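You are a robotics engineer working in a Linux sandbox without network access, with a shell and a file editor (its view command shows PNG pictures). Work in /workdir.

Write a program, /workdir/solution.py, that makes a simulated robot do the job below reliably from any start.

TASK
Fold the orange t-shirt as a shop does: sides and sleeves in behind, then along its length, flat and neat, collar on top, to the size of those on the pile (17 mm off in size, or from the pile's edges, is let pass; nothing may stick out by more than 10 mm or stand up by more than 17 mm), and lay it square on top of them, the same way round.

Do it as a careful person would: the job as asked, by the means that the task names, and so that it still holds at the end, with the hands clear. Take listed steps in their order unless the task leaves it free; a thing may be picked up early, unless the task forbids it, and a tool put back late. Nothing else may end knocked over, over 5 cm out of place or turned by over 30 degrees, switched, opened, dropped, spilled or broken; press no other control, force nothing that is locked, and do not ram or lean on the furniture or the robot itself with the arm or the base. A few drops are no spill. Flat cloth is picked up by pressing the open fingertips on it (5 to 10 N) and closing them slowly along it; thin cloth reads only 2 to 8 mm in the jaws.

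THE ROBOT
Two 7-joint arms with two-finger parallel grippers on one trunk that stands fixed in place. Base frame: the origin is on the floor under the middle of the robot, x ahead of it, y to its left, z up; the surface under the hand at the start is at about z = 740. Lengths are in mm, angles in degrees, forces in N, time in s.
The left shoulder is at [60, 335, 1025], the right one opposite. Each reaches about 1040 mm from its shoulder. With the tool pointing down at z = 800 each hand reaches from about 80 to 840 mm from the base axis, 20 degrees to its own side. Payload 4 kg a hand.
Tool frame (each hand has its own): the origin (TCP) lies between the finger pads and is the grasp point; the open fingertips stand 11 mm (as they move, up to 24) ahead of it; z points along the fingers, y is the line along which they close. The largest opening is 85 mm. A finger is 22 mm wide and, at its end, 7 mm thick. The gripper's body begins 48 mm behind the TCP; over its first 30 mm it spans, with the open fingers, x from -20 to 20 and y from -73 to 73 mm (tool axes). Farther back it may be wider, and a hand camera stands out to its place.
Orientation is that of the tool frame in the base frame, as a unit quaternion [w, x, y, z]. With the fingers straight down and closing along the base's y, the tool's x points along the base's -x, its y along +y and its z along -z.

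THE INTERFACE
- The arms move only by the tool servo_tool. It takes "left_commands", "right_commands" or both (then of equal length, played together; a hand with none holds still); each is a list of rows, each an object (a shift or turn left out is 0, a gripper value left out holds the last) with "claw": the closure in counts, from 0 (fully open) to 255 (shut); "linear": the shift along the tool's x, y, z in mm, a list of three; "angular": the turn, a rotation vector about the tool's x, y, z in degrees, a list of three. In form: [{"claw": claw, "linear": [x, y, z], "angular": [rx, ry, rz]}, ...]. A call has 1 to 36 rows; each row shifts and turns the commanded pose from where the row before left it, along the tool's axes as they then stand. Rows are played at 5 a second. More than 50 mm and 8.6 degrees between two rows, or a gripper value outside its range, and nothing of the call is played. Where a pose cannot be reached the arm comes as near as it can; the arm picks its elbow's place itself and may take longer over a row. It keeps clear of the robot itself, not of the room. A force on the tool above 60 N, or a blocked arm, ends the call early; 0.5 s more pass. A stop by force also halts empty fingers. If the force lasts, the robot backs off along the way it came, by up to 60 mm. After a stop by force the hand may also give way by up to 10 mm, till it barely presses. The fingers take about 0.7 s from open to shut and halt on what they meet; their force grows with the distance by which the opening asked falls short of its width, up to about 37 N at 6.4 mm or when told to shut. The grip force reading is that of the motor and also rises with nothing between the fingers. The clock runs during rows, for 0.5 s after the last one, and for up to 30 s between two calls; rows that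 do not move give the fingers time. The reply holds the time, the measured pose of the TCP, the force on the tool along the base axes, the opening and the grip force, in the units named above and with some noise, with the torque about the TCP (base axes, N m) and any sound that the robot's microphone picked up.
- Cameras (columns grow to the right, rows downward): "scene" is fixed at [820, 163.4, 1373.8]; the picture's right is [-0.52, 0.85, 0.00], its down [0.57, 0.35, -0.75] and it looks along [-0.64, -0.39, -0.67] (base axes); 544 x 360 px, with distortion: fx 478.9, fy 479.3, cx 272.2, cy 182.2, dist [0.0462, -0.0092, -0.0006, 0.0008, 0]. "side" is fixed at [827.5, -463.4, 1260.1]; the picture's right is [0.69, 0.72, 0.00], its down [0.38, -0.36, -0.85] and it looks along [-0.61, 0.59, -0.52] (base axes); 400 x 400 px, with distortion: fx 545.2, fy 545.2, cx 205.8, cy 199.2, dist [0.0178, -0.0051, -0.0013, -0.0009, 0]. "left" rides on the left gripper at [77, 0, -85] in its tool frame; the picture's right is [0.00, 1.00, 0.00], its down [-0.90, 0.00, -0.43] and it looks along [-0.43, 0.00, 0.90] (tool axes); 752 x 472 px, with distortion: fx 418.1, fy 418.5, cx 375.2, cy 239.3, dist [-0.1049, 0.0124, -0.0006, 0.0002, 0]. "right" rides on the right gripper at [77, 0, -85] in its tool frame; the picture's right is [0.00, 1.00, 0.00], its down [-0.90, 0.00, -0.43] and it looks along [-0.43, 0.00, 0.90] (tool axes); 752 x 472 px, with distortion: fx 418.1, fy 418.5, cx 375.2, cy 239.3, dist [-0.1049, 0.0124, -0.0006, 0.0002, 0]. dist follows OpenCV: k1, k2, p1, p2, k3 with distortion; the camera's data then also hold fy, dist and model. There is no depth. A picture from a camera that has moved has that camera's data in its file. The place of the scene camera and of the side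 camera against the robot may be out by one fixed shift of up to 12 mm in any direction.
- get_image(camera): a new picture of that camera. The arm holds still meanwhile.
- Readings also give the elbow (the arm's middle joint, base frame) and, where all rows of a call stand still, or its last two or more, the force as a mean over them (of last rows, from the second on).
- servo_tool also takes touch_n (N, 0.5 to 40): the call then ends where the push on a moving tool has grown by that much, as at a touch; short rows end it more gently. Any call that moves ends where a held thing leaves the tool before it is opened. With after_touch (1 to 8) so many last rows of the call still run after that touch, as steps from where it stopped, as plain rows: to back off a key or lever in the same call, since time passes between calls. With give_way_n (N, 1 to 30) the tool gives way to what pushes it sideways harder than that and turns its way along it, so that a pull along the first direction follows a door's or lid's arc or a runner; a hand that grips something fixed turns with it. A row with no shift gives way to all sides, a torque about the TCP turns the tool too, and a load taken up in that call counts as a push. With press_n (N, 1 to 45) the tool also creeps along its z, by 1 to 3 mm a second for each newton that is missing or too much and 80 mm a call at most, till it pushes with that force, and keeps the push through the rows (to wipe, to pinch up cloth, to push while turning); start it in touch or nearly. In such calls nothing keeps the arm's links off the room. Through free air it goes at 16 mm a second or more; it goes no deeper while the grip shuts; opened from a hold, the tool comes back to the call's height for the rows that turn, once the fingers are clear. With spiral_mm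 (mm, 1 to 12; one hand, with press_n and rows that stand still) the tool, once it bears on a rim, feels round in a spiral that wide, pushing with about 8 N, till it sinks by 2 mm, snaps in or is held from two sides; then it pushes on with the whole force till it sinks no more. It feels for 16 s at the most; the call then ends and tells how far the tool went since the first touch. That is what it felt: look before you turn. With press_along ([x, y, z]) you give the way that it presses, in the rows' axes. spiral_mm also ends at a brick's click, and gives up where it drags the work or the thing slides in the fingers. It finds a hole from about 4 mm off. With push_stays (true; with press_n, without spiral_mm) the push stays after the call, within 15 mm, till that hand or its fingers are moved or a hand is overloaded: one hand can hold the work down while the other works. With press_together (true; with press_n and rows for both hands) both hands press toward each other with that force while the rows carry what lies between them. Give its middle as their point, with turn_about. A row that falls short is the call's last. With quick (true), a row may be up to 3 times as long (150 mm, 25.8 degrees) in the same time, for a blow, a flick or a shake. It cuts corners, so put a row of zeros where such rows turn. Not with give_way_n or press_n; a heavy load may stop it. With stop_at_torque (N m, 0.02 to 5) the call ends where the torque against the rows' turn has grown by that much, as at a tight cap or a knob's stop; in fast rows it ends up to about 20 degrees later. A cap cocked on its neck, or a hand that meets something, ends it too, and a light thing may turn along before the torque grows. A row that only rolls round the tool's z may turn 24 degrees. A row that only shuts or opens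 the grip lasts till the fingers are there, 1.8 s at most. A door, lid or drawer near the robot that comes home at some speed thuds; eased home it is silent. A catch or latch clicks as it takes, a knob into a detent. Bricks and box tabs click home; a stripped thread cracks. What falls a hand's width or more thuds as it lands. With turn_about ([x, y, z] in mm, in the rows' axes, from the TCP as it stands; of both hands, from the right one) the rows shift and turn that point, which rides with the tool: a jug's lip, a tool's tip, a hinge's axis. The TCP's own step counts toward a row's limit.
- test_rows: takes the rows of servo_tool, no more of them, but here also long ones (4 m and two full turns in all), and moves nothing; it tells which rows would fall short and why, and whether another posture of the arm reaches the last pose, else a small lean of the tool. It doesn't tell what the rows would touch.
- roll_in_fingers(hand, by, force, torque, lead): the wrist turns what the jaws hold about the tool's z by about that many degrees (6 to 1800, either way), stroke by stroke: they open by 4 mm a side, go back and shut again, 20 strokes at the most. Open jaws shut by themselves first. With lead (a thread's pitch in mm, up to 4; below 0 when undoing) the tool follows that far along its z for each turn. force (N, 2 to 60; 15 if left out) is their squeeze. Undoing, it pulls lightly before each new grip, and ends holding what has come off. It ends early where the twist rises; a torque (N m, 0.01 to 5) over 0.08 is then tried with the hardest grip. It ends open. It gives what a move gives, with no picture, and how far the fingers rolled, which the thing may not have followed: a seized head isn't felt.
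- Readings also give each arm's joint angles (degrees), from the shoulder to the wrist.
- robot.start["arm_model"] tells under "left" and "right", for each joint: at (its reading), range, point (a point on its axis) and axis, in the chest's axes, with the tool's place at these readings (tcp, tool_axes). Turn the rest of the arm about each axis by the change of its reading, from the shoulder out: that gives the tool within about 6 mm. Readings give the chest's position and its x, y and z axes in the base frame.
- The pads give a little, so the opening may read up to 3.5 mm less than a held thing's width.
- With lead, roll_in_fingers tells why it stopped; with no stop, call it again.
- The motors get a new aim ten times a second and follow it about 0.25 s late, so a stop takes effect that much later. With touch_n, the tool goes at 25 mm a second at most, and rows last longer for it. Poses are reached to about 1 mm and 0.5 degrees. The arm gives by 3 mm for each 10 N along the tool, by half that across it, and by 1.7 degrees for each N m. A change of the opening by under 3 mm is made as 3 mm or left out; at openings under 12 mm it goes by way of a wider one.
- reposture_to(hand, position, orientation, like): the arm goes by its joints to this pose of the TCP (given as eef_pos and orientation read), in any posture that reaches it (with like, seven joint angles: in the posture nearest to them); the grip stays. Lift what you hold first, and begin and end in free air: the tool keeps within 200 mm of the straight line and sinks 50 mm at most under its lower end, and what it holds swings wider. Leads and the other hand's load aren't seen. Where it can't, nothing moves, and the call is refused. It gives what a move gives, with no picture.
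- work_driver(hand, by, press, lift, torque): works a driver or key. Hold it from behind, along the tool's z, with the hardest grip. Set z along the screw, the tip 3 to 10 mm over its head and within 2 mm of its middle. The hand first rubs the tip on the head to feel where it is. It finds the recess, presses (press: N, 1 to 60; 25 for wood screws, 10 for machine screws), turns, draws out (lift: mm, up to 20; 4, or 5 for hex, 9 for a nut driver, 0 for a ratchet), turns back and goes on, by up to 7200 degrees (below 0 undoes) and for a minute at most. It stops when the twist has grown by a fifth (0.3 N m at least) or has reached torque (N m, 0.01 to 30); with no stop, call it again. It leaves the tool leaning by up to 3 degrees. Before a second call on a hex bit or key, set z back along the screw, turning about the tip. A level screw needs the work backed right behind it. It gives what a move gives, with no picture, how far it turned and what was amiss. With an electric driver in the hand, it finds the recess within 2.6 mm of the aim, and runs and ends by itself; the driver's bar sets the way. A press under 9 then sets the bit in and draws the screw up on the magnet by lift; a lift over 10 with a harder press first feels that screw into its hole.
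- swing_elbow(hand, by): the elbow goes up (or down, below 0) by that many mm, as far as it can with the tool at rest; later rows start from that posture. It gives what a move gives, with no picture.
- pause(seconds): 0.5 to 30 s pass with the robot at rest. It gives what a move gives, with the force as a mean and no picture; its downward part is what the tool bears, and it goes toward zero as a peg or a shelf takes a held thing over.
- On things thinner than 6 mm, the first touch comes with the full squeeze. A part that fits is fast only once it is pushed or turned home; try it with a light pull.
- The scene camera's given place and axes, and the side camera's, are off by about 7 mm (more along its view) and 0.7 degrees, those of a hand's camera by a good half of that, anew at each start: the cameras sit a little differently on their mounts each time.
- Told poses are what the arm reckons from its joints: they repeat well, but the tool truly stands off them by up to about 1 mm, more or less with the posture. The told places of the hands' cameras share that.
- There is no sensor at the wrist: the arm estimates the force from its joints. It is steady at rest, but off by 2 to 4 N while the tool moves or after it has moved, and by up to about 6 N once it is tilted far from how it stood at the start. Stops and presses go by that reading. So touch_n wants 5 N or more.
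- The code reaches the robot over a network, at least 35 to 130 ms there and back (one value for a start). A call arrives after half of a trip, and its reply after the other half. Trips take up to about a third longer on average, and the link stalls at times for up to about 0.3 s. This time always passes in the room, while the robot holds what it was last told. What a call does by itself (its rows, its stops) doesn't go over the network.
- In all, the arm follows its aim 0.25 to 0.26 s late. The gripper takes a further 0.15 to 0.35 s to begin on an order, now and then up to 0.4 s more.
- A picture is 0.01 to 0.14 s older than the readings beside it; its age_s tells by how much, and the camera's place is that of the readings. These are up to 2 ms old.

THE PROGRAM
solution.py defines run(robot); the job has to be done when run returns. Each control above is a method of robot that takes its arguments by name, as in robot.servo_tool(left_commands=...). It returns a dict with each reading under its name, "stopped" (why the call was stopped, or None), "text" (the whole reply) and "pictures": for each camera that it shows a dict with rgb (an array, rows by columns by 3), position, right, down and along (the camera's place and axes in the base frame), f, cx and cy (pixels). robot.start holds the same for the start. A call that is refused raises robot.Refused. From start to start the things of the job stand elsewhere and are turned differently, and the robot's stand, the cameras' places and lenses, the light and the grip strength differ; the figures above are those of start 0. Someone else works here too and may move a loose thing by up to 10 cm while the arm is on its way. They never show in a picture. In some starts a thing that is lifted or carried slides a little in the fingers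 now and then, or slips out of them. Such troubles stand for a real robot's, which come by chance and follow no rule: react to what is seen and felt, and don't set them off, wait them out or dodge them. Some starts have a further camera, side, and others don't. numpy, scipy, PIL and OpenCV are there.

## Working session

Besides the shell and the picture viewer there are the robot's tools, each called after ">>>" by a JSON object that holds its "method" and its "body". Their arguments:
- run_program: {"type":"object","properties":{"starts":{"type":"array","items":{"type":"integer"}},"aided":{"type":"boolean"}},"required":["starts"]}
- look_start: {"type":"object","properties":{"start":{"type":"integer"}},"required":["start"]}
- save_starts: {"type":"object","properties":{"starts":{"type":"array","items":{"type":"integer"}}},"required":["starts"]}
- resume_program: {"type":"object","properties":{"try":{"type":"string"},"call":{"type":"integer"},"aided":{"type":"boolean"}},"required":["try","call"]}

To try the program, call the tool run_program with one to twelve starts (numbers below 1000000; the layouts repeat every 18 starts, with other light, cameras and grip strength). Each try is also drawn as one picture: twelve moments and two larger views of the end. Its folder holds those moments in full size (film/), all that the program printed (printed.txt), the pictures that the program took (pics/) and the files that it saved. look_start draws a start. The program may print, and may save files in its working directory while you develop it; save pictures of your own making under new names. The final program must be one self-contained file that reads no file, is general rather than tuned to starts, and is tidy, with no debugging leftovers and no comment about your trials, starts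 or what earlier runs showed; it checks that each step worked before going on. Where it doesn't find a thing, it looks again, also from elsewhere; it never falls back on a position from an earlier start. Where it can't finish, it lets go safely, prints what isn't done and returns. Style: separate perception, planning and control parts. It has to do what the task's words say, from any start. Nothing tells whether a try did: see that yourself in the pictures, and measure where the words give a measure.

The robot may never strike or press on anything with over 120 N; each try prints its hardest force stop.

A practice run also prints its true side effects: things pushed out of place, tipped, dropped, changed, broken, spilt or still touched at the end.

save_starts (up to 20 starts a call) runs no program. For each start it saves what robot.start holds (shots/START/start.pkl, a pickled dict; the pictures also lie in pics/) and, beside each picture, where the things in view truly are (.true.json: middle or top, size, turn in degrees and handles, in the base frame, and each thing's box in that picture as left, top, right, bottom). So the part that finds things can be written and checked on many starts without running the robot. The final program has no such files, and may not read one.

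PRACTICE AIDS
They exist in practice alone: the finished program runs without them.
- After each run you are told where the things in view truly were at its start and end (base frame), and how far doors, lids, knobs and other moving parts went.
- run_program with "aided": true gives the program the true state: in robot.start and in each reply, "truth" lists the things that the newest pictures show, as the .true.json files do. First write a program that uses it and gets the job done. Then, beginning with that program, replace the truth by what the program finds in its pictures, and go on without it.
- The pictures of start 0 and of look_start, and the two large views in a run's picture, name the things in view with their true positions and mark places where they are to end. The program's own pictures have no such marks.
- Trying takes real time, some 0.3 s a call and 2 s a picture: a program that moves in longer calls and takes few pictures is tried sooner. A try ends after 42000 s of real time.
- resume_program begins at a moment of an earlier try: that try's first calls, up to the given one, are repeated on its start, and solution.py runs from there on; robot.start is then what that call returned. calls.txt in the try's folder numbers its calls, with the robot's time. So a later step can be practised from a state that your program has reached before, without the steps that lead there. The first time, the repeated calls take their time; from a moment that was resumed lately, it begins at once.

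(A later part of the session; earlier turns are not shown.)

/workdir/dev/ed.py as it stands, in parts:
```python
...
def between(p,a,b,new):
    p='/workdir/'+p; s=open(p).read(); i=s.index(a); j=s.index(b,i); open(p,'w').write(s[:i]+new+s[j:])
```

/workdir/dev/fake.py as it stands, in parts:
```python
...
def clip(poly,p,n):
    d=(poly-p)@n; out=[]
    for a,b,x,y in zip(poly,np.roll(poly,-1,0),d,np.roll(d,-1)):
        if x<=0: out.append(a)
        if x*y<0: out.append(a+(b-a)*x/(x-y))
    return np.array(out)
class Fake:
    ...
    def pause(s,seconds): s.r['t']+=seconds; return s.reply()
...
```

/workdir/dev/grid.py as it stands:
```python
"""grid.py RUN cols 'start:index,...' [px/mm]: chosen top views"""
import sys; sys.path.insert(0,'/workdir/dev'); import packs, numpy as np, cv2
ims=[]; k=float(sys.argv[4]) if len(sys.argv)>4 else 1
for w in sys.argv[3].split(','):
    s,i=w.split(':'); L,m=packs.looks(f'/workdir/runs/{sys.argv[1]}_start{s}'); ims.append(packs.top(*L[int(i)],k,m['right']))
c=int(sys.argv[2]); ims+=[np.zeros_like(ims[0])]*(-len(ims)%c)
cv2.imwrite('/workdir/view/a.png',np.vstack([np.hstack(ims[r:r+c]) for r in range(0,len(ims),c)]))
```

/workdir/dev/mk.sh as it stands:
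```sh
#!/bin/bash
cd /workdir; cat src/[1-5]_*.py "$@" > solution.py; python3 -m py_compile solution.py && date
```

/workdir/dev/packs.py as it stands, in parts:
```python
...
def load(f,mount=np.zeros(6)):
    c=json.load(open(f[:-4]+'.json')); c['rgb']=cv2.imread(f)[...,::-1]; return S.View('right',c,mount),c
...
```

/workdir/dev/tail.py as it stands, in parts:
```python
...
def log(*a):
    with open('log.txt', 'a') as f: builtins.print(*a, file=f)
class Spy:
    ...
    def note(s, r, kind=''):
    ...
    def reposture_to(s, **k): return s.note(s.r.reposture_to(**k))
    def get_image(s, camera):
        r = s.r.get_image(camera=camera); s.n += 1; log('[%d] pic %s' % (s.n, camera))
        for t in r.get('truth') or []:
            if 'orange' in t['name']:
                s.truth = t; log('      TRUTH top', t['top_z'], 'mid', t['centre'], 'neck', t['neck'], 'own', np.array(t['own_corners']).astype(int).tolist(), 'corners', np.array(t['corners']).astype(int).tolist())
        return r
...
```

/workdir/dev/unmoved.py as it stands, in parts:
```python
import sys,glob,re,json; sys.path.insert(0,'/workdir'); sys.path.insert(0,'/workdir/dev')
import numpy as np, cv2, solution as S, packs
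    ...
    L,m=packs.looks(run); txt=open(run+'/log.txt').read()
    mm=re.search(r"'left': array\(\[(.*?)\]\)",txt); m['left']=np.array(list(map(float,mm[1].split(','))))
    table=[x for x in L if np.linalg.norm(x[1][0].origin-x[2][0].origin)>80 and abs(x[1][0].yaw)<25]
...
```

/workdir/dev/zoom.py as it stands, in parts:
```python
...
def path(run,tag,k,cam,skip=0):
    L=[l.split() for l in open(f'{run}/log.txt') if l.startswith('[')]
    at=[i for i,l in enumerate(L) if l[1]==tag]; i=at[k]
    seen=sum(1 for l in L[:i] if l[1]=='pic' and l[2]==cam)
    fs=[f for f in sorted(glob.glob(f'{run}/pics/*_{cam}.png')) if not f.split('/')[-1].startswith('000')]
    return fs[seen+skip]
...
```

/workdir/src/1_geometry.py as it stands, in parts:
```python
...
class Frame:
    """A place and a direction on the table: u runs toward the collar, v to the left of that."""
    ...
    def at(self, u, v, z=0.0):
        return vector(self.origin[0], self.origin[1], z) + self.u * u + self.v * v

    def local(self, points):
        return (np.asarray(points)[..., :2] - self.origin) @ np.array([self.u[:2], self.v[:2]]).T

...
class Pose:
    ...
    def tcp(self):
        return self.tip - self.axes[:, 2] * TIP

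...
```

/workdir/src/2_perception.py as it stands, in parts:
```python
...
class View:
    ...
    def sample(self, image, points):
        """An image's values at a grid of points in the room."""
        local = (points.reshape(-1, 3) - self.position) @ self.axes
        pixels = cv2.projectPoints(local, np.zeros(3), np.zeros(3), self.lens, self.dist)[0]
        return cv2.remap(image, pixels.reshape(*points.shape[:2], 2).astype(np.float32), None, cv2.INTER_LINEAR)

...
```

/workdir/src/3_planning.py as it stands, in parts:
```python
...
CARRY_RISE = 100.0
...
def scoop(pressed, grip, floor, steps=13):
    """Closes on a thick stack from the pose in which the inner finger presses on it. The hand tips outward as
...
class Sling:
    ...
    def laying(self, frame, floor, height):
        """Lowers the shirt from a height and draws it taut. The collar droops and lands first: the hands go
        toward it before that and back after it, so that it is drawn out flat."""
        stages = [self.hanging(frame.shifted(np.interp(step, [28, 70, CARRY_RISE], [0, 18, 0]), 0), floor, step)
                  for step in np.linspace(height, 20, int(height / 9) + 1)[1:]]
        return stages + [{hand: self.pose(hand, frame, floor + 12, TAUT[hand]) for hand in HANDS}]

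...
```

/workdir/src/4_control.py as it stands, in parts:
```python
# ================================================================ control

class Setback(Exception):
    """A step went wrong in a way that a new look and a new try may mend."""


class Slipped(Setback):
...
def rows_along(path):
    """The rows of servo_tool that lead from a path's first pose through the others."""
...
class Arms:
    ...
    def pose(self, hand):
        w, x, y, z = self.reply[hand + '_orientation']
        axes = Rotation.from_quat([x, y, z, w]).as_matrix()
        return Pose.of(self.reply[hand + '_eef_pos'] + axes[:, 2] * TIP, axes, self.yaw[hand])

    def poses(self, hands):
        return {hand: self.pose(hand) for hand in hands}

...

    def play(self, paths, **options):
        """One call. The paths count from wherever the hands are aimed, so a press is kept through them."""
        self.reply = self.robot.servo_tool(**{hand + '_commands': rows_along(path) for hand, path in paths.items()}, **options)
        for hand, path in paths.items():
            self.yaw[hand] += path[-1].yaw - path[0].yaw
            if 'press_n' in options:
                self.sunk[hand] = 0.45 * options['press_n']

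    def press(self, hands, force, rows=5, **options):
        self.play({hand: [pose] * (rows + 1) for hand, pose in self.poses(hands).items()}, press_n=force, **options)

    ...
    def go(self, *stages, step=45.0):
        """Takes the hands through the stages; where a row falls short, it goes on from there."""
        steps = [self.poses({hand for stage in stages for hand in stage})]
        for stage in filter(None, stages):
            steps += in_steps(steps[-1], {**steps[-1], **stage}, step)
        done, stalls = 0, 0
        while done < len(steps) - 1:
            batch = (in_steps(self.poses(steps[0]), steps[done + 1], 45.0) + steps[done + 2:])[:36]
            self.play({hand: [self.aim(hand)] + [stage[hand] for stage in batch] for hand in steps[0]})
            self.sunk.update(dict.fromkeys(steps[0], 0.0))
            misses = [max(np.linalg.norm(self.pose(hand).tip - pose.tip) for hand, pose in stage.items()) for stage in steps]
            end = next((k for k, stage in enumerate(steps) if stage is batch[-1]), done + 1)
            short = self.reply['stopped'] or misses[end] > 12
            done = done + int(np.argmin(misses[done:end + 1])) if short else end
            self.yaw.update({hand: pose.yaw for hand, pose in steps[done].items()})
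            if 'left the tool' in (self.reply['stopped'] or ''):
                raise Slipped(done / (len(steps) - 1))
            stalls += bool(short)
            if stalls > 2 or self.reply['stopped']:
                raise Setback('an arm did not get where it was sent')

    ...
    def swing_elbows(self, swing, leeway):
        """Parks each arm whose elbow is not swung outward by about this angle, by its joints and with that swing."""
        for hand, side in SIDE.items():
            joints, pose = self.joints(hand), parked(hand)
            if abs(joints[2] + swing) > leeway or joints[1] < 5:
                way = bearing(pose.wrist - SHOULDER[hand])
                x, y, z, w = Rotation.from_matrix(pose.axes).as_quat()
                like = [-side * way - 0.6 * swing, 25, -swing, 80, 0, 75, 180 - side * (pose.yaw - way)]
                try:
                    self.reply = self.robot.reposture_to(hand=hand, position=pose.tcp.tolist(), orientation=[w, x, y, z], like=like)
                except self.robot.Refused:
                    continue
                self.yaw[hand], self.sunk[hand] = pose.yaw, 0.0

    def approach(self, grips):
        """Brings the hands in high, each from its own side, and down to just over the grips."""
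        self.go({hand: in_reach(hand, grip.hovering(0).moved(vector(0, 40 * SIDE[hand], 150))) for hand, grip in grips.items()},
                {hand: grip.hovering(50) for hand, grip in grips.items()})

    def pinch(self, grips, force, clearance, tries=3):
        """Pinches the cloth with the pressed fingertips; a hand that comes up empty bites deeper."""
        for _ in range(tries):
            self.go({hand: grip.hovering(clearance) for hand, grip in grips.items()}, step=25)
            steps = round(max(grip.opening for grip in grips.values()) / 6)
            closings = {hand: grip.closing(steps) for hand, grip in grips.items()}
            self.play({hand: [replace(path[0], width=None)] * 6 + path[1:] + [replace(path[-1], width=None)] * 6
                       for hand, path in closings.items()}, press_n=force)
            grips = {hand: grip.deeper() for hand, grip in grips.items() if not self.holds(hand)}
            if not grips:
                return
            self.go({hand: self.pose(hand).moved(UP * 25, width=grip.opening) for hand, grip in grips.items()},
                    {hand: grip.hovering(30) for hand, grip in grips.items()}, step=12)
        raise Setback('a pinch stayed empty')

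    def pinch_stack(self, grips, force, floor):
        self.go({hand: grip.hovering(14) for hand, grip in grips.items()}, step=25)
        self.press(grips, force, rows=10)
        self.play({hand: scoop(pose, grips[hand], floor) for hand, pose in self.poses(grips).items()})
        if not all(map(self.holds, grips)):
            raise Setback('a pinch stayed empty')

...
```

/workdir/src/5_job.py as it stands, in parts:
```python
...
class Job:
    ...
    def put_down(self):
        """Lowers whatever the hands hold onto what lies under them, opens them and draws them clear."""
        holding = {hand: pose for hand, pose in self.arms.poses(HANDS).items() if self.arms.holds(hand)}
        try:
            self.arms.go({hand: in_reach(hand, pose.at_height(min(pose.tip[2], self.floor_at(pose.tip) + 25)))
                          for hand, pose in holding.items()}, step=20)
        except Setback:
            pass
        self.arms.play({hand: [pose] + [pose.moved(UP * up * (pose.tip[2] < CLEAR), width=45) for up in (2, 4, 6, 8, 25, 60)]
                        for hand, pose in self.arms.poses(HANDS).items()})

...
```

View /workdir/view/a.png

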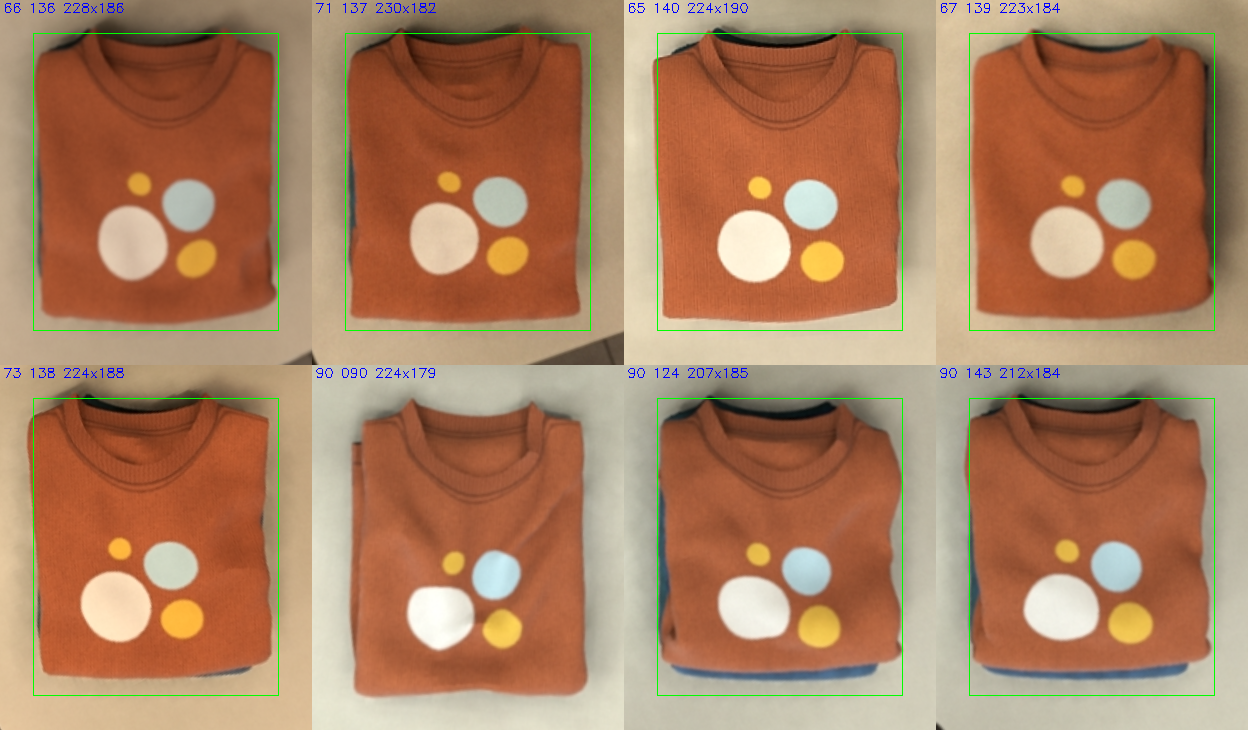

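```bash
cd /workdir && cat > dev/ends.py <<'E'
import sys,glob,re,ast,numpy as np
for d in sorted(sum([glob.glob(f'runs/{r}_start*') for r in sys.argv[1:]],[])):
    L=open(d+'/log.txt').read().split('\n'); s=int(d.split('start')[1])
    idx=[i for i,l in enumerate(L) if l.startswith('share_astray')]
    if not idx or s in(39,41): continue
    t=L[idx[-1]-1]
    if 'TRUTH' not in t: continue
    neck=np.array(ast.literal_eval(re.search(r'neck (\[.*?\])',t)[1])); C=np.array(ast.literal_eval(t.split('corners ')[1]))
    far=C[np.argsort(-np.linalg.norm(C[:,:2]-neck[:2],axis=1))[:2]]
    P=[l.strip()[5:] for l in open(d+'/printed.txt') if l.startswith('PACK')]
    on=[p for p in P if abs(float(p[1:].split()[0]))<30]
    g=lambda p:(float(p[1:].split()[0]),float(p.split(']')[1].split()[1]))
    l0=g(P[len(P)-len(on)-1])[1]; u1,l1=g(on[0]); u2,l2=g(on[-1])
    print(d[5:],'L%-2d'%(s%18),'neck z %d fold z %d %d'%(neck[2],*far[:,2]),'len %d'%l0,'laid: fold %+.0f collar %+.0f'%(u1-l1/2+3+l0/2,u1+l1/2+3-l0/2),' end: %.0f %.0f'%(u2-l2/2,u2+l2/2))
E
python3 dev/ends.py 013 014 015 016
```

```text
013_start37 L1  neck z 815 fold z 841 848 len 233 laid: fold +3 collar -7  end: -117 113
013_start42 L6  neck z 814 fold z 851 871 len 229 laid: fold -2 collar +2  end: -120 116
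013_start44 L8  neck z 825 fold z 862 860 len 230 laid: fold +0 collar -2  end: -118 114
013_start45 L9  neck z 826 fold z 855 835 len 236 laid: fold +3 collar -3  end: -117 116
013_start46 L10 neck z 816 fold z 840 851 len 234 laid: fold +6 collar -1  end: -114 118
013_start49 L13 neck z 811 fold z 877 837 len 233 laid: fold +2 collar +1  end: -117 118
013_start50 L14 neck z 821 fold z 847 876 len 236 laid: fold +7 collar -7  end: -113 113
013_start52 L16 neck z 809 fold z 872 847 len 235 laid: fold +5 collar -3  end: -115 117
013_start54 L0  neck z 828 fold z 852 845 len 226 laid: fold +4 collar -2  end: -111 115
014_start55 L1  neck z 818 fold z 880 841 len 228 laid: fold +1 collar -4  end: -116 114
014_start57 L3  neck z 828 fold z 871 842 len 227 laid: fold +2 collar -2  end: -115 111
014_start65 L11 neck z 819 fold z 866 847 len 230 laid: fold +2 collar -8  end: -115 109
014_start68 L14 neck z 819 fold z 852 862 len 235 laid: fold +0 collar +1  end: -120 116
014_start70 L16 neck z 815 fold z 851 839 len 236 laid: fold +1 collar -2  end: -120 117
014_start72 L0  neck z 821 fold z 856 827 len 221 laid: fold +4 collar +1  end: -107 114
015_start56 L2  neck z 822 fold z 866 839 len 230 laid: fold +2 collar -2  end: -115 113
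015_start58 L4  neck z 830 fold z 875 850 len 226 laid: fold +2 collar +1  end: -114 112
015_start59 L5  neck z 824 fold z 868 844 len 231 laid: fold +1 collar +1  end: -117 116
015_start61 L7  neck z 820 fold z 870 888 len 225 laid: fold +3 collar +1  end: -110 113
015_start66 L12 neck z 815 fold z 843 854 len 230 laid: fold +3 collar -13  end: -116 104
015_start71 L17 neck z 825 fold z 842 864 len 226 laid: fold +3 collar -3  end: -112 110
016_start65 L11 neck z 822 fold z 847 845 len 230 laid: fold +9 collar +0  end: -108 117
016_start66 L12 neck z 825 fold z 860 845 len 227 laid: fold +4 collar +3  end: -111 118
016_start67 L13 neck z 824 fold z 856 862 len 225 laid: fold +9 collar -0  end: -106 118
016_start71 L17 neck z 818 fold z 879 844 len 230 laid: fold +7 collar +4  end: -110 120
016_start73 L1  neck z 809 fold z 853 855 len 227 laid: fold +12 collar +5  end: -103 121
016_start90 L0  neck z 818 fold z 847 835 len 225 laid: fold +21 collar +4  end: -94 119
```

```bash
cd /workdir && python3 - <<'E'
import sys; sys.path.insert(0,'dev'); from ed import *
sub('src/3_planning.py', "np.interp(step, [28, 70, CARRY_RISE], [0, 18, 0])", "np.interp(step, [52, 76, CARRY_RISE], [0, 13, 0])")
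sub('src/3_planning.py', """toward it before that and back after it, so that it is drawn out flat.""", """toward it before that, and back before the rest lands, so that it is drawn out flat.""")
E
dev/mk.sh dev/tail.py
```

```text
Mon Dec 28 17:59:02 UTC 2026
```

>>> {"method": "run_program", "body": {"starts": [66,90,65,108,73,88], "aided": true}}

```text
start 66: the program ran to its end; ended at 144 s after 63 calls; force stops 0; side effects: none; picture: runs/017_start66/film.png
truly, at the start (base frame, mm): orange t-shirt middle [501.0, 66.0, 742.0], its own corners (two of the hem, then the upper outer ends) [[254.0, -77.0, 742.0], [287.0, 254.0, 742.0], [641.0, 305.0, 743.0], [590.0, -197.0, 743.0]], the middle of its top edge [703.0, 45.0, 742.0], 100% lying open; folded blue t-shirt middle [410.0, -430.0, 771.0], turned -117.0 degrees; folded teal t-shirt middle [419.0, -426.0, 750.0], turned -120.0 degrees
truly, at the end (base frame, mm): orange t-shirt middle [430.0, -59.0, 755.0], its own corners (two of the hem, then the upper outer ends) [[435.0, -141.0, 749.0], [411.0, -134.0, 749.0], [481.0, -99.0, 755.0], [382.0, -82.0, 753.0]], the middle of its top edge [412.0, -166.0, 742.0], 26% lying open; folded blue t-shirt middle [411.0, -430.0, 771.0], turned -117.0 degrees; folded teal t-shirt middle [419.0, -426.0, 750.0], turned -120.0 degrees
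STOP 13 measure_pile stopped in row 24 (right hand): the force on the tool changed by as mu
FOLDS [286.7   4. ] -0.1 -1 [91.1 89.1]
FOLDS [281.2   0.8] 1.2 -1 1 [91.1 89.8] [74.3 91. ]
PACK [357.5  -1. ] -177.1  232 x 182 top 37
Stopped: the controller broke the call off; the robot may have moved. Not done: turning it the way of the pile; laying it on the pile; making it flat and square.
i1.00 i1.00 i1.00 i1.00

start 90: the program ran to its end; ended at 162 s after 67 calls; force stops 0; side effects: kid tee is still touched; picture: runs/017_start90/film.png
truly, at the start (base frame, mm): orange t-shirt middle [488.0, -122.0, 742.0], its own corners (two of the hem, then the upper outer ends) [[292.0, -329.0, 742.0], [229.0, -2.0, 742.0], [553.0, 148.0, 743.0], [648.0, -348.0, 743.0]], the middle of its top edge [687.0, -83.0, 742.0], 100% lying open; folded blue t-shirt middle [442.0, -524.0, 771.0], turned -120.0 degrees; folded teal t-shirt middle [450.0, -521.0, 750.0], turned -123.0 degrees
truly, at the end (base frame, mm): orange t-shirt middle [450.0, -61.0, 760.0], its own corners (two of the hem, then the upper outer ends) [[464.0, -136.0, 748.0], [429.0, -133.0, 748.0], [490.0, -92.0, 772.0], [520.0, -93.0, 755.0]], the middle of its top edge [447.0, -170.0, 742.0], 23% lying open; folded blue t-shirt middle [442.0, -524.0, 771.0], turned -120.0 degrees; folded teal t-shirt middle [450.0, -521.0, 750.0], turned -123.0 degrees
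STOP 15 measure_pile stopped in row 23 (right hand): the force on the tool changed by as mu
FOLDS [288.7  -6.9] 1.1 1 [90.4 89.7]
FOLDS [286.   -7.1] 0.5 1 -1 [89.3 90.8] [85.2 88.1]
PACK [362.2  -2.2] 179.8  228 x 181 top 39
Stopped: the controller broke the call off; the robot may have moved. Not done: turning it the way of the pile; laying it on the pile; making it flat and square.
i1.00 i1.00 i1.00 i0.87

start 65: the program ran to its end; ended at 231 s after 121 calls; force stops 0; side effects: none; picture: runs/017_start65/film.png
truly, at the start (base frame, mm): orange t-shirt middle [528.0, 53.0, 742.0], its own corners (two of the hem, then the upper outer ends) [[297.0, -114.0, 742.0], [296.0, 219.0, 742.0], [641.0, 306.0, 743.0], [644.0, -199.0, 743.0]], the middle of its top edge [731.0, 54.0, 742.0], 100% lying open; folded blue t-shirt middle [503.0, -468.0, 771.0], turned -96.0 degrees; folded teal t-shirt middle [513.0, -470.0, 750.0], turned -99.0 degrees
truly, at the end (base frame, mm): orange t-shirt middle [494.0, -466.0, 794.0], its own corners (two of the hem, then the upper outer ends) [[575.0, -453.0, 791.0], [570.0, -483.0, 791.0], [539.0, -460.0, 787.0], [521.0, -517.0, 804.0]], the middle of its top edge [601.0, -476.0, 783.0], 26% lying open; folded blue t-shirt middle [503.0, -468.0, 771.0], turned -96.0 degrees; folded teal t-shirt middle [513.0, -470.0, 750.0], turned -99.0 degrees
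STOP 13 measure_pile stopped in row 23 (right hand): the force on the tool changed by as mu
FOLDS [294.5   4.2] -0.3 -1 [91.4 91.4]
FOLDS [289.3   0.2] 1.3 -1 1 [91.2 92.7] [74.4 89.4]
PACK [366.4  -4.3] -175.8  232 x 181 top 37
PACK [471.6  40.6] 4.3  228 x 177 top 38
PACK [0.  0.1] 0.6  224 x 187 top 34
PACK [1.8 0.6] 1.8  228 x 185 top 32
MAP med 27 max 35 at [ -2.9 -44.7]
The shirt measures 228 x 185 mm, the pile 222 x 181 mm; its edges are up to 7 mm off and it stands up by 8 mm.
The folded shirt lies on the pile.
i1.00 i1.00 i1.00 i0.96 i0.86 l0.00 l0.00 a0.00

start 108: the program ran to its end; ended at 251 s after 122 calls; force stops 0; side effects: none; picture: runs/017_start108/film.png
truly, at the start (base frame, mm): orange t-shirt middle [488.0, -122.0, 742.0], its own corners (two of the hem, then the upper outer ends) [[292.0, -329.0, 742.0], [229.0, -2.0, 742.0], [553.0, 148.0, 743.0], [648.0, -348.0, 743.0]], the middle of its top edge [687.0, -83.0, 742.0], 100% lying open; folded blue t-shirt middle [442.0, -524.0, 771.0], turned -120.0 degrees; folded teal t-shirt middle [450.0, -521.0, 750.0], turned -123.0 degrees; glazed planter middle [835.0, 390.0, 825.0], turned -90.0 degrees
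truly, at the end (base frame, mm): orange t-shirt middle [440.0, -517.0, 794.0], its own corners (two of the hem, then the upper outer ends) [[520.0, -547.0, 791.0], [504.0, -577.0, 792.0], [492.0, -499.0, 803.0], [461.0, -473.0, 796.0]], the middle of its top edge [536.0, -573.0, 783.0], 26% lying open; folded blue t-shirt middle [443.0, -523.0, 771.0], turned -120.0 degrees; folded teal t-shirt middle [450.0, -521.0, 750.0], turned -123.0 degrees; glazed planter middle [835.0, 390.0, 825.0], turned -90.0 degrees
STOP 14 measure_pile stopped in row 24 (right hand): the force on the tool changed by as mu
FOLDS [287.3  -4.2] 0.5 1 [90.3 90.8]
FOLDS [282.8  -2. ] -0.8 1 -1 [89.  93.5] [81.7 85.2]
PACK [359.4   0.5] -179.8  232 x 178 top 38
PACK [468.7  26.2] 1.1  227 x 177 top 37
PACK [ 5.2 -0.1] 0.2  226 x 182 top 37
PACK [7.2 1.2] -0.6  229 x 182 top 34
MAP med 30 max 39 at [ 5.6 20. ]
The shirt measures 229 x 182 mm, the pile 223 x 182 mm; its edges are up to 9 mm off and it stands up by 9 mm.
The folded shirt lies on the pile.
i1.00 i1.00 i1.00 i0.89 i0.91 l0.00 l0.00 a0.00

start 73: the program ran to its end; ended at 263 s after 137 calls; force stops 0; side effects: none; picture: runs/017_start73/film.png
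truly, at the start (base frame, mm): orange t-shirt middle [452.0, 63.0, 742.0], its own corners (two of the hem, then the upper outer ends) [[229.0, -115.0, 742.0], [212.0, 218.0, 742.0], [554.0, 321.0, 743.0], [580.0, -183.0, 743.0]], the middle of its top edge [655.0, 74.0, 742.0], 100% lying open; folded blue t-shirt middle [451.0, -435.0, 771.0], turned -117.0 degrees; folded teal t-shirt middle [460.0, -431.0, 750.0], turned -119.0 degrees
truly, at the end (base frame, mm): orange t-shirt middle [444.0, -434.0, 794.0], its own corners (two of the hem, then the upper outer ends) [[519.0, -462.0, 791.0], [510.0, -502.0, 792.0], [418.0, -476.0, 791.0], [464.0, -497.0, 796.0]], the middle of its top edge [540.0, -479.0, 785.0], 25% lying open; folded blue t-shirt middle [452.0, -434.0, 771.0], turned -117.0 degrees; folded teal t-shirt middle [460.0, -431.0, 750.0], turned -119.0 degrees
STOP 13 measure_pile stopped in row 24 (right hand): the force on the tool changed by as mu
FOLDS [270.7 -18. ] 3.6 -1 [67.  97.7]
FOLDS [268.2 -10. ] 2.9 -1 1 [73.2 97.8] [87.1 89.3]
STOP 48 lay_over stopped in row 4 (right hand): the held thing left the tool; the comma
Setback: the cloth slipped out of a hand.
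PACK [492.8   9.6] -176.5  443 x 178 top 24
FOLDS [266.6  -7.3] 4.8 -1 1 [80.2 96.7] [86.8 82.3]
PACK [350.4  -6.1] 179.6  223 x 182 top 36
PACK [470.2  25. ] 3.8  225 x 177 top 38
PACK [ 0.9 -0.6] 2.5  226 x 183 top 33
PACK [ 2.3 -0.4] 2.6  229 x 186 top 31
MAP med 27 max 34 at [-14.1 -40.4]
The shirt measures 229 x 186 mm, the pile 221 x 180 mm; its edges are up to 6 mm off and it stands up by 7 mm.
The folded shirt lies on the pile.
i1.00 i1.00 i1.00 i0.92 i0.98 i0.87 l0.00 l0.05 a0.00

start 88: the program ran to its end; ended at 238 s after 122 calls; force stops 0; side effects: none; picture: runs/017_start88/film.png
truly, at the start (base frame, mm): orange t-shirt middle [545.0, 121.0, 742.0], its own corners (two of the hem, then the upper outer ends) [[324.0, -59.0, 742.0], [304.0, 274.0, 742.0], [642.0, 379.0, 743.0], [675.0, -124.0, 743.0]], the middle of its top edge [747.0, 134.0, 742.0], 100% lying open; folded blue t-shirt middle [545.0, -359.0, 771.0], turned -112.0 degrees; folded teal t-shirt middle [554.0, -355.0, 750.0], turned -114.0 degrees
truly, at the end (base frame, mm): orange t-shirt middle [539.0, -357.0, 795.0], its own corners (two of the hem, then the upper outer ends) [[627.0, -377.0, 795.0], [614.0, -405.0, 792.0], [539.0, -398.0, 790.0], [547.0, -413.0, 804.0]], the middle of its top edge [638.0, -392.0, 784.0], 24% lying open; folded blue t-shirt middle [546.0, -358.0, 771.0], turned -111.0 degrees; folded teal t-shirt middle [555.0, -355.0, 750.0], turned -114.0 degrees
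STOP 14 measure_pile stopped in row 24 (right hand): the force on the tool changed by as mu
FOLDS [301.9   8.1] -0.9 -1 [88.7 89.9]
FOLDS [298.5  -1.1] 1.1 -1 1 [84.7 92.1] [85.7 83.5]
PACK [376.3  -0.2] 178.5  235 x 179 top 33
PACK [472.9  20.1] 3.6  230 x 178 top 35
PACK [1.4 1.3] 0.4  221 x 180 top 38
PACK [3.5 1.9] -0.4  225 x 176 top 33
MAP med 30 max 37 at [ -6.1 -50.4]
The shirt measures 225 x 176 mm, the pile 223 x 181 mm; its edges are up to 4 mm off and it stands up by 7 mm.
The folded shirt lies on the pile.
i1.00 i1.00 i1.00 i1.00 i0.91 l0.00 l0.01 a0.00
```

```bash
cd /workdir; for s in 66 90; do echo == $s; tail -6 runs/017_start$s/calls.txt; grep -v TRUTH runs/017_start$s/log.txt | tail -14 | cut -c1-200; done; echo; for d in runs/01[4-7]_start*; do awk -v d=$d '/^\[[0-9]+\] [a-z_]+ t=/{split($4,a,"="); r=a[2]; dt=r-p; p=r; if(dt>m){m=dt; w=$2" "$5}} END{printf "%s %d %s | ", substr(d,6), m, w}' $d/log.txt; done; nproc; uptime
```

```text
== 66
57 124.3 s get_image
58 125.3 s servo_tool
59 129.7 s servo_tool
60 137.4 s servo_tool
61 141.2 s servo_tool
62 143.8 s servo_tool
      left [462.1   3.7 766.6] yaw 93 lean [7.  0.7] F [-0.4, -0.1, 0.2] w 50.3 g 0.1 [21, 52, -28, 83, 20, 56, 35]
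      right [ 480.3 -399.5 1050.3] yaw -180 lean [-0.3  0.1] F [1.3, 1.8, -1.6] w 85.1 g 0.1 [-14, 16, -6, 83, 2, 81, 8]
[59] pinch t=129.7 real=1586 rows=19 press stop=None
      left [436.    2.2 745.2] yaw 93 lean [6.6 0.3] F [3.5, 0.2, 7.9] w 4.4 g 42.8 [23, 52, -27, 88, 21, 50, 32]
      right [ 480.3 -399.5 1050.4] yaw -180 lean [-0.3  0.1] F [1.2, 1.8, -1.7] w 85.1 g 0.0 [-14, 16, -6, 83, 2, 81, 8]
[60] put_down t=137.4 real=2226 rows=1 stop=None
      left [474.7 152.3 760.5] yaw 217 lean [0.2 0.1] F [-0.8, 0.2, 0.1] w 4.1 g 41.8 [25, 40, 2, 105, -3, 36, -58]
      right [ 480.3 -399.5 1050.4] yaw -180 lean [-0.3  0.1] F [0.4, 2.5, -0.9] w 85.1 g 0.0 [-14, 16, -6, 83, 2, 81, 8]
[61] put_down t=141.2 real=2369 rows=16 stop=None
      left [437.9   1.4 747.4] yaw 93 lean [6.5 0.2] F [-0.3, 3.0, 5.4] w 4.1 g 40.6 [20, 53, -32, 88, 26, 52, 28]
      right [ 480.2 -399.4 1050.4] yaw -180 lean [-0.3  0.1] F [0.7, 1.9, -1.1] w 85.1 g 0.0 [-14, 16, -6, 83, 2, 81, 8]
[62] put_down t=143.8 real=2452 rows=6 stop=None
      left [437.1   1.7 804.2] yaw 93 lean [6.3 0.3] F [-0.4, 0.2, -0.3] w 44.8 g 0.0 [18, 48, -35, 86, 24, 59, 29]
      right [ 480.5 -401.  1050.3] yaw -180 lean [-0.3  0.1] F [0.6, 1.5, -1.8] w 45.1 g 0.0 [-14, 16, -6, 83, 2, 81, 8]
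== 90
61 139.8 s get_image
62 140.8 s servo_tool
63 145.2 s servo_tool
64 155.0 s servo_tool
65 159.8 s servo_tool
66 162.3 s servo_tool
      left [464.9  -2.2 765.8] yaw 90 lean [7.1 0.1] F [-2.1, -1.4, 1.1] w 50.4 g 0.1 [21, 53, -28, 81, 21, 58, 37]
      right [ 480.5 -397.5 1049.4] yaw -180 lean [-0.2  0.1] F [0.5, -1.6, 0.5] w 85.2 g 0.1 [-15, 16, -8, 83, 2, 81, 7]
[63] pinch t=145.2 real=1510 rows=19 press stop=None
      left [440.1  -2.6 744.9] yaw 90 lean [ 6.5 -0.2] F [0.9, 1.8, 8.4] w 7.2 g 6.3 [23, 52, -27, 87, 22, 52, 34]
      right [ 480.5 -397.5 1049.5] yaw -180 lean [-0.2  0.1] F [0.5, -1.5, 0.6] w 85.2 g 0.0 [-15, 16, -8, 83, 2, 81, 7]
[64] put_down t=155.0 real=2210 rows=1 stop=None
      left [409.5  57.3 761.7] yaw 255 lean [ 0.6 -0.1] F [-0.5, 0.2, 0.8] w 3.6 g 32.7 [47, 39, 14, 106, -15, 37, -100]
      right [ 480.5 -397.5 1049.4] yaw -180 lean [-0.2  0.1] F [0.4, -1.7, 0.3] w 85.2 g 0.0 [-15, 16, -8, 83, 2, 81, 7]
[65] put_down t=159.8 real=2405 rows=21 stop=None
      left [441.1  -3.9 748.6] yaw 90 lean [ 6.6 -0.3] F [-3.1, 3.1, 6.9] w 3.6 g 32.4 [20, 54, -33, 86, 28, 54, 30]
      right [ 480.5 -397.4 1049.5] yaw -180 lean [-0.2  0.1] F [1.0, -2.2, 0.1] w 85.2 g 0.0 [-15, 16, -8, 83, 2, 81, 7]
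[66] put_down t=162.3 real=2482 rows=6 stop=None
      left [440.1  -3.  804.5] yaw 90 lean [ 6.6 -0.6] F [-3.2, 0.2, -0.9] w 45.3 g 0.0 [19, 49, -35, 84, 25, 61, 31]
      right [ 479.9 -398.9 1049.2] yaw -180 lean [-0.2  0.1] F [0.9, -1.3, 2.7] w 45.3 g 0.1 [-15, 16, -8, 83, 2, 81, 8]

014_start55 298 tow rows=36 | 014_start57 278 tow rows=36 | 014_start65 301 tow rows=36 | 014_start68 197 tow rows=36 | 014_start70 314 tow rows=36 | 014_start72 323 tow rows=36 | 015_start56 314 carry rows=25 | 015_start58 377 carry rows=23 | 015_start59 314 tow rows=36 | 015_start61 328 tow rows=36 | 015_start66 370 carry rows=26 | 015_start71 254 set_down rows=10 | 016_start65 319 carry rows=24 | 016_start66 324 carry rows=26 | 016_start67 329 carry rows=26 | 016_start71 320 pinch_stack rows=17 | 016_start73 414 carry rows=25 | 016_start90 366 carry rows=29 | 017_start108 523 tow rows=36 | 017_start65 287 pinch_stack rows=17 | 017_start66 640 put_down rows=1 | 017_start73 323 tow rows=36 | 017_start88 538 tow rows=36 | 017_start90 700 put_down rows=1 | 2
 19:11:07 up 14:05,  0 users,  load average: 0.00, 0.00, 0.00
```

View /workdir/runs/017_start90/film.png

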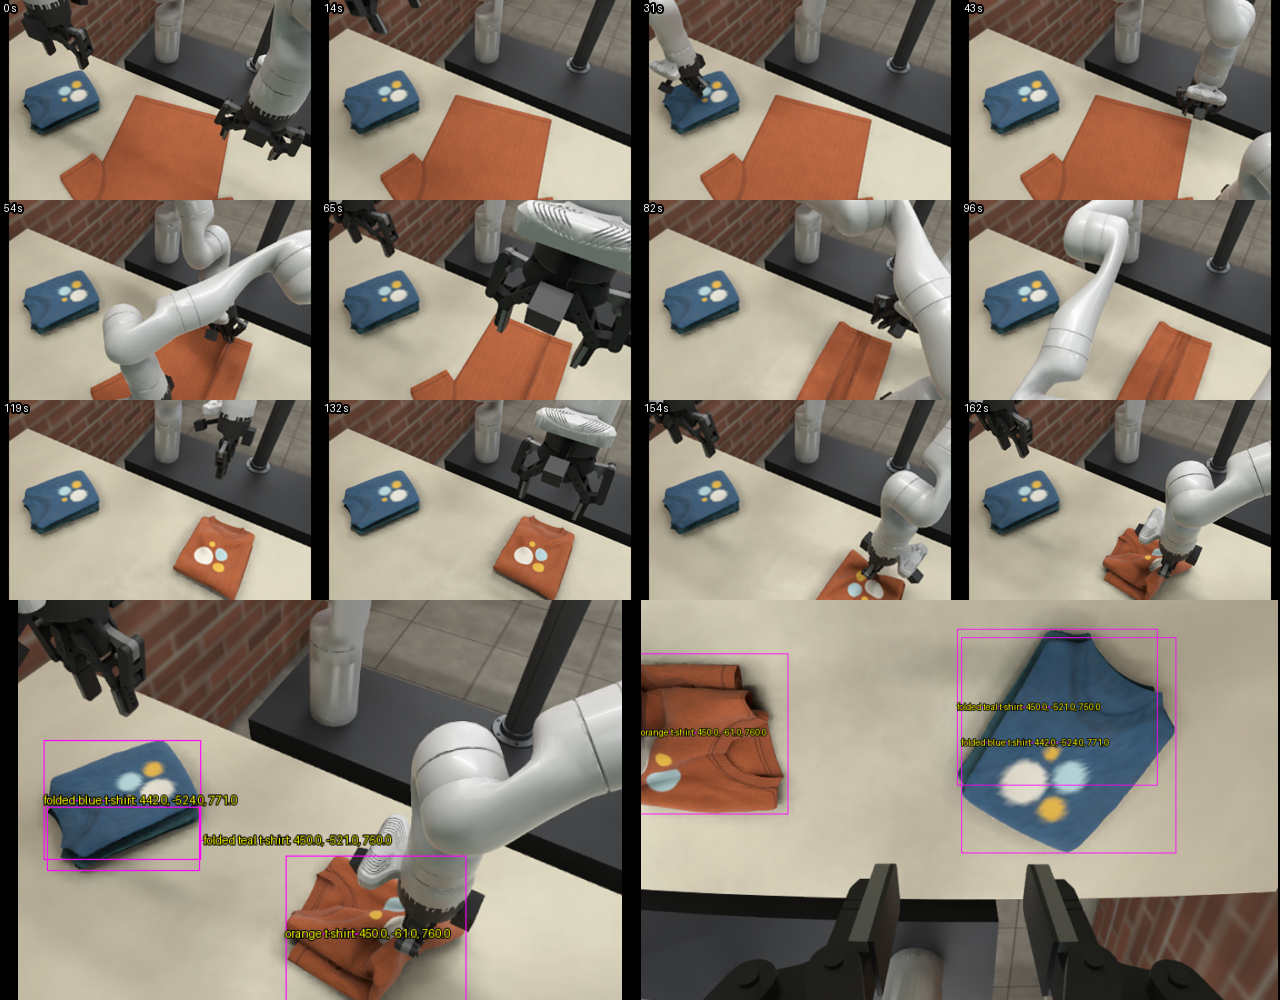

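```bash
cd /workdir && cat > dev/strip.py <<'E'
"""strip.py run_start,...: top view of the strip's collar end before the first shoulder pinch, with the planned pinches"""
import sys,glob,re; sys.path.insert(0,'/workdir'); sys.path.insert(0,'/workdir/dev')
import numpy as np, cv2, solution as S, packs
ims=[]
for name in sys.argv[1].split(','):
    run='/workdir/runs/'+name.replace('_','_start'); L=open(run+'/log.txt').read().split('\n')
    fs=[f for f in sorted(glob.glob(run+'/pics/*_left.png')) if '/000_' not in f]; k=-1
    m=np.array(list(map(float,re.search(r"'left': array\(\[(.*?)\]\)",'\n'.join(L))[1].split(','))))
    for i,l in enumerate(L):
        if re.match(r'\[\d+\] pic left',l): k+=1
        if l.startswith('FOLDS') and l.count('[')==3: break
    w=list(map(float,re.findall(r'-?\d+\.?\d*',l))); F=S.Frame(np.array(w[:2]),w[2])
    j=next(j for j in range(i,len(L)) if 'pinch' in L[j] and 'press' in L[j])
    tips=[np.array(list(map(float,re.findall(r'-?\d+\.?\d*',L[j+n])[:2]))) for n in(1,2)]
    v,c=packs.load(fs[k],m); s=1.6
    a,b=np.meshgrid(np.arange(125,-125,-1/s),np.arange(465,225,-1/s))
    im=v.sample(np.ascontiguousarray(c['rgb'][...,::-1]),F.at(0,0,747)+b[...,None]*F.u+a[...,None]*F.v)
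    g=im.astype(np.float32); im=np.clip(g+2.5*(g-cv2.GaussianBlur(g,(0,0),5)),0,255).astype(np.uint8)
    for t in tips:
        u,q=F.local(t); cv2.rectangle(im,(int((125-q-11)*s),int((465-u-3)*s)),(int((125-q+11)*s),int((465-u+3)*s)),(255,0,0),1)
    cv2.putText(im,name,(3,14),0,0.5,(255,0,0),1); ims.append(im)
cv2.imwrite('/workdir/view/a.png',np.vstack([np.hstack(ims[r:r+3]) for r in range(0,len(ims),3)]))
E
python3 dev/strip.py 014_68,017_73,016_73,017_65,017_88,017_108
```

```text
(no output)
```

View /workdir/view/a.png

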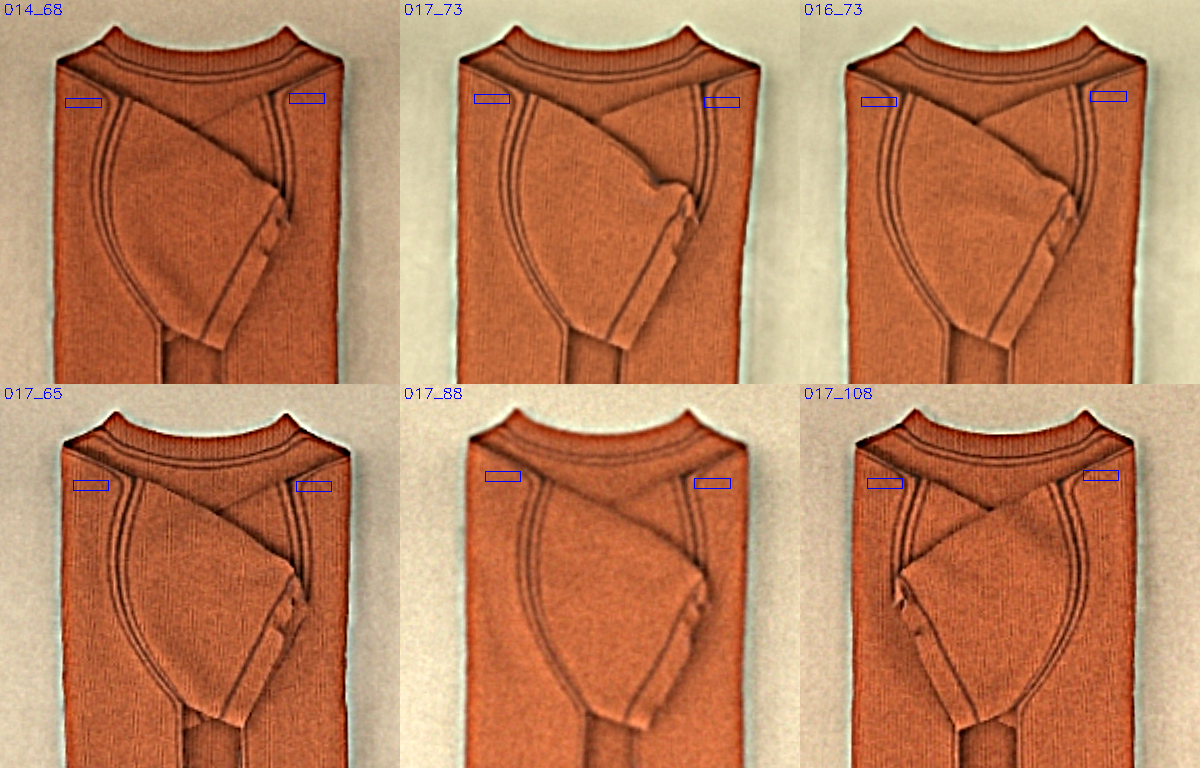

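```bash
cd /workdir && python3 dev/ends.py 017; python3 - <<'E'
import sys; sys.path.insert(0,'dev'); from ed import *
p='src/4_control.py'
sub(p, """# ================================================================ control

""", """# ================================================================ control

ROWS_PER_CALL = 12  # the controller may break long calls off


""")
between(p, "    def play(self, paths, **options):", "    def press(self", '''    def call(self, control, **arguments):
        """Tells whether a call went through. A refused one may have moved the arms, so they are read anew."""
        try:
            self.reply = control(**arguments)
            return True
        except self.robot.Refused as refusal:
            print(f'Setback: {refusal}.')
            self.reply = self.robot.pause(seconds=0.5)
            return False

    def play(self, paths, **options):
        """One call. The paths count from wherever the hands are aimed, so a press is kept through them."""
        commands = {hand + '_commands': rows_along(path) for hand, path in paths.items()}
        if self.call(self.robot.servo_tool, **commands, **options):
            for hand, path in paths.items():
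                self.yaw[hand] += path[-1].yaw - path[0].yaw
                if 'press_n' in options:
                    self.sunk[hand] = 0.45 * options['press_n']

''')
sub(p, "steps[done + 2:])[:36]", "steps[done + 2:])[:ROWS_PER_CALL]")
between(p, "                try:\n                    self.reply = self.robot.reposture_to", "    def approach", '''                if self.call(self.robot.reposture_to, hand=hand, position=pose.tcp.tolist(), orientation=[w, x, y, z], like=like):
                    self.yaw[hand], self.sunk[hand] = pose.yaw, 0.0

''')
sub(p, "[replace(path[-1], width=None)] * 6", "[replace(path[-1], width=None)] * 2")
sub(p, """        self.play({hand: scoop(pose, grips[hand], floor) for hand, pose in self.poses(grips).items()})
""", """        paths = {hand: scoop(pose, grips[hand], floor) for hand, pose in self.poses(grips).items()}
        self.play({hand: path[:ROWS_PER_CALL - 2] for hand, path in paths.items()})
        self.play({hand: path[ROWS_PER_CALL - 3:] for hand, path in paths.items()})
""")
sub('src/5_job.py', "for up in (2, 4, 6, 8, 25, 60)]", "for up in (2, 4, 6, 8, 25, 60, 100, 140)]")
sub('dev/tail.py', "    def get_image(s, camera):", "    def pause(s, **k): return s.note(s.r.pause(**k))\n    def get_image(s, camera):")
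E
python3 dev/grid.py 017 4 '65:-1,108:-1,73:-1,88:-1' 1.3; sed -n '/def go(self/,/def follow/p' src/4_control.py
```

```text
017_start108 L0  neck z 822 fold z 859 855 len 227 laid: fold +9 collar +8  end: -107 122
017_start65 L11 neck z 815 fold z 843 847 len 228 laid: fold +5 collar +1  end: -112 116
017_start73 L1  neck z 819 fold z 858 844 len 225 laid: fold +3 collar +4  end: -112 117
017_start88 L16 neck z 821 fold z 853 838 len 230 laid: fold +9 collar -0  end: -109 116
    def go(self, *stages, step=45.0):
        """Takes the hands through the stages; where a row falls short, it goes on from there."""
        steps = [self.poses({hand for stage in stages for hand in stage})]
        for stage in filter(None, stages):
            steps += in_steps(steps[-1], {**steps[-1], **stage}, step)
        done, stalls = 0, 0
        while done < len(steps) - 1:
            batch = (in_steps(self.poses(steps[0]), steps[done + 1], 45.0) + steps[done + 2:])[:ROWS_PER_CALL]
            self.play({hand: [self.aim(hand)] + [stage[hand] for stage in batch] for hand in steps[0]})
            self.sunk.update(dict.fromkeys(steps[0], 0.0))
            misses = [max(np.linalg.norm(self.pose(hand).tip - pose.tip) for hand, pose in stage.items()) for stage in steps]
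            end = next((k for k, stage in enumerate(steps) if stage is batch[-1]), done + 1)
            short = self.reply['stopped'] or misses[end] > 12
            done = done + int(np.argmin(misses[done:end + 1])) if short else end
            self.yaw.update({hand: pose.yaw for hand, pose in steps[done].items()})
            if 'left the tool' in (self.reply['stopped'] or ''):
                raise Slipped(done / (len(steps) - 1))
            stalls += bool(short)
            if stalls > 2 or self.reply['stopped']:
                raise Setback('an arm did not get where it was sent')

    def follow(self, paths):
```

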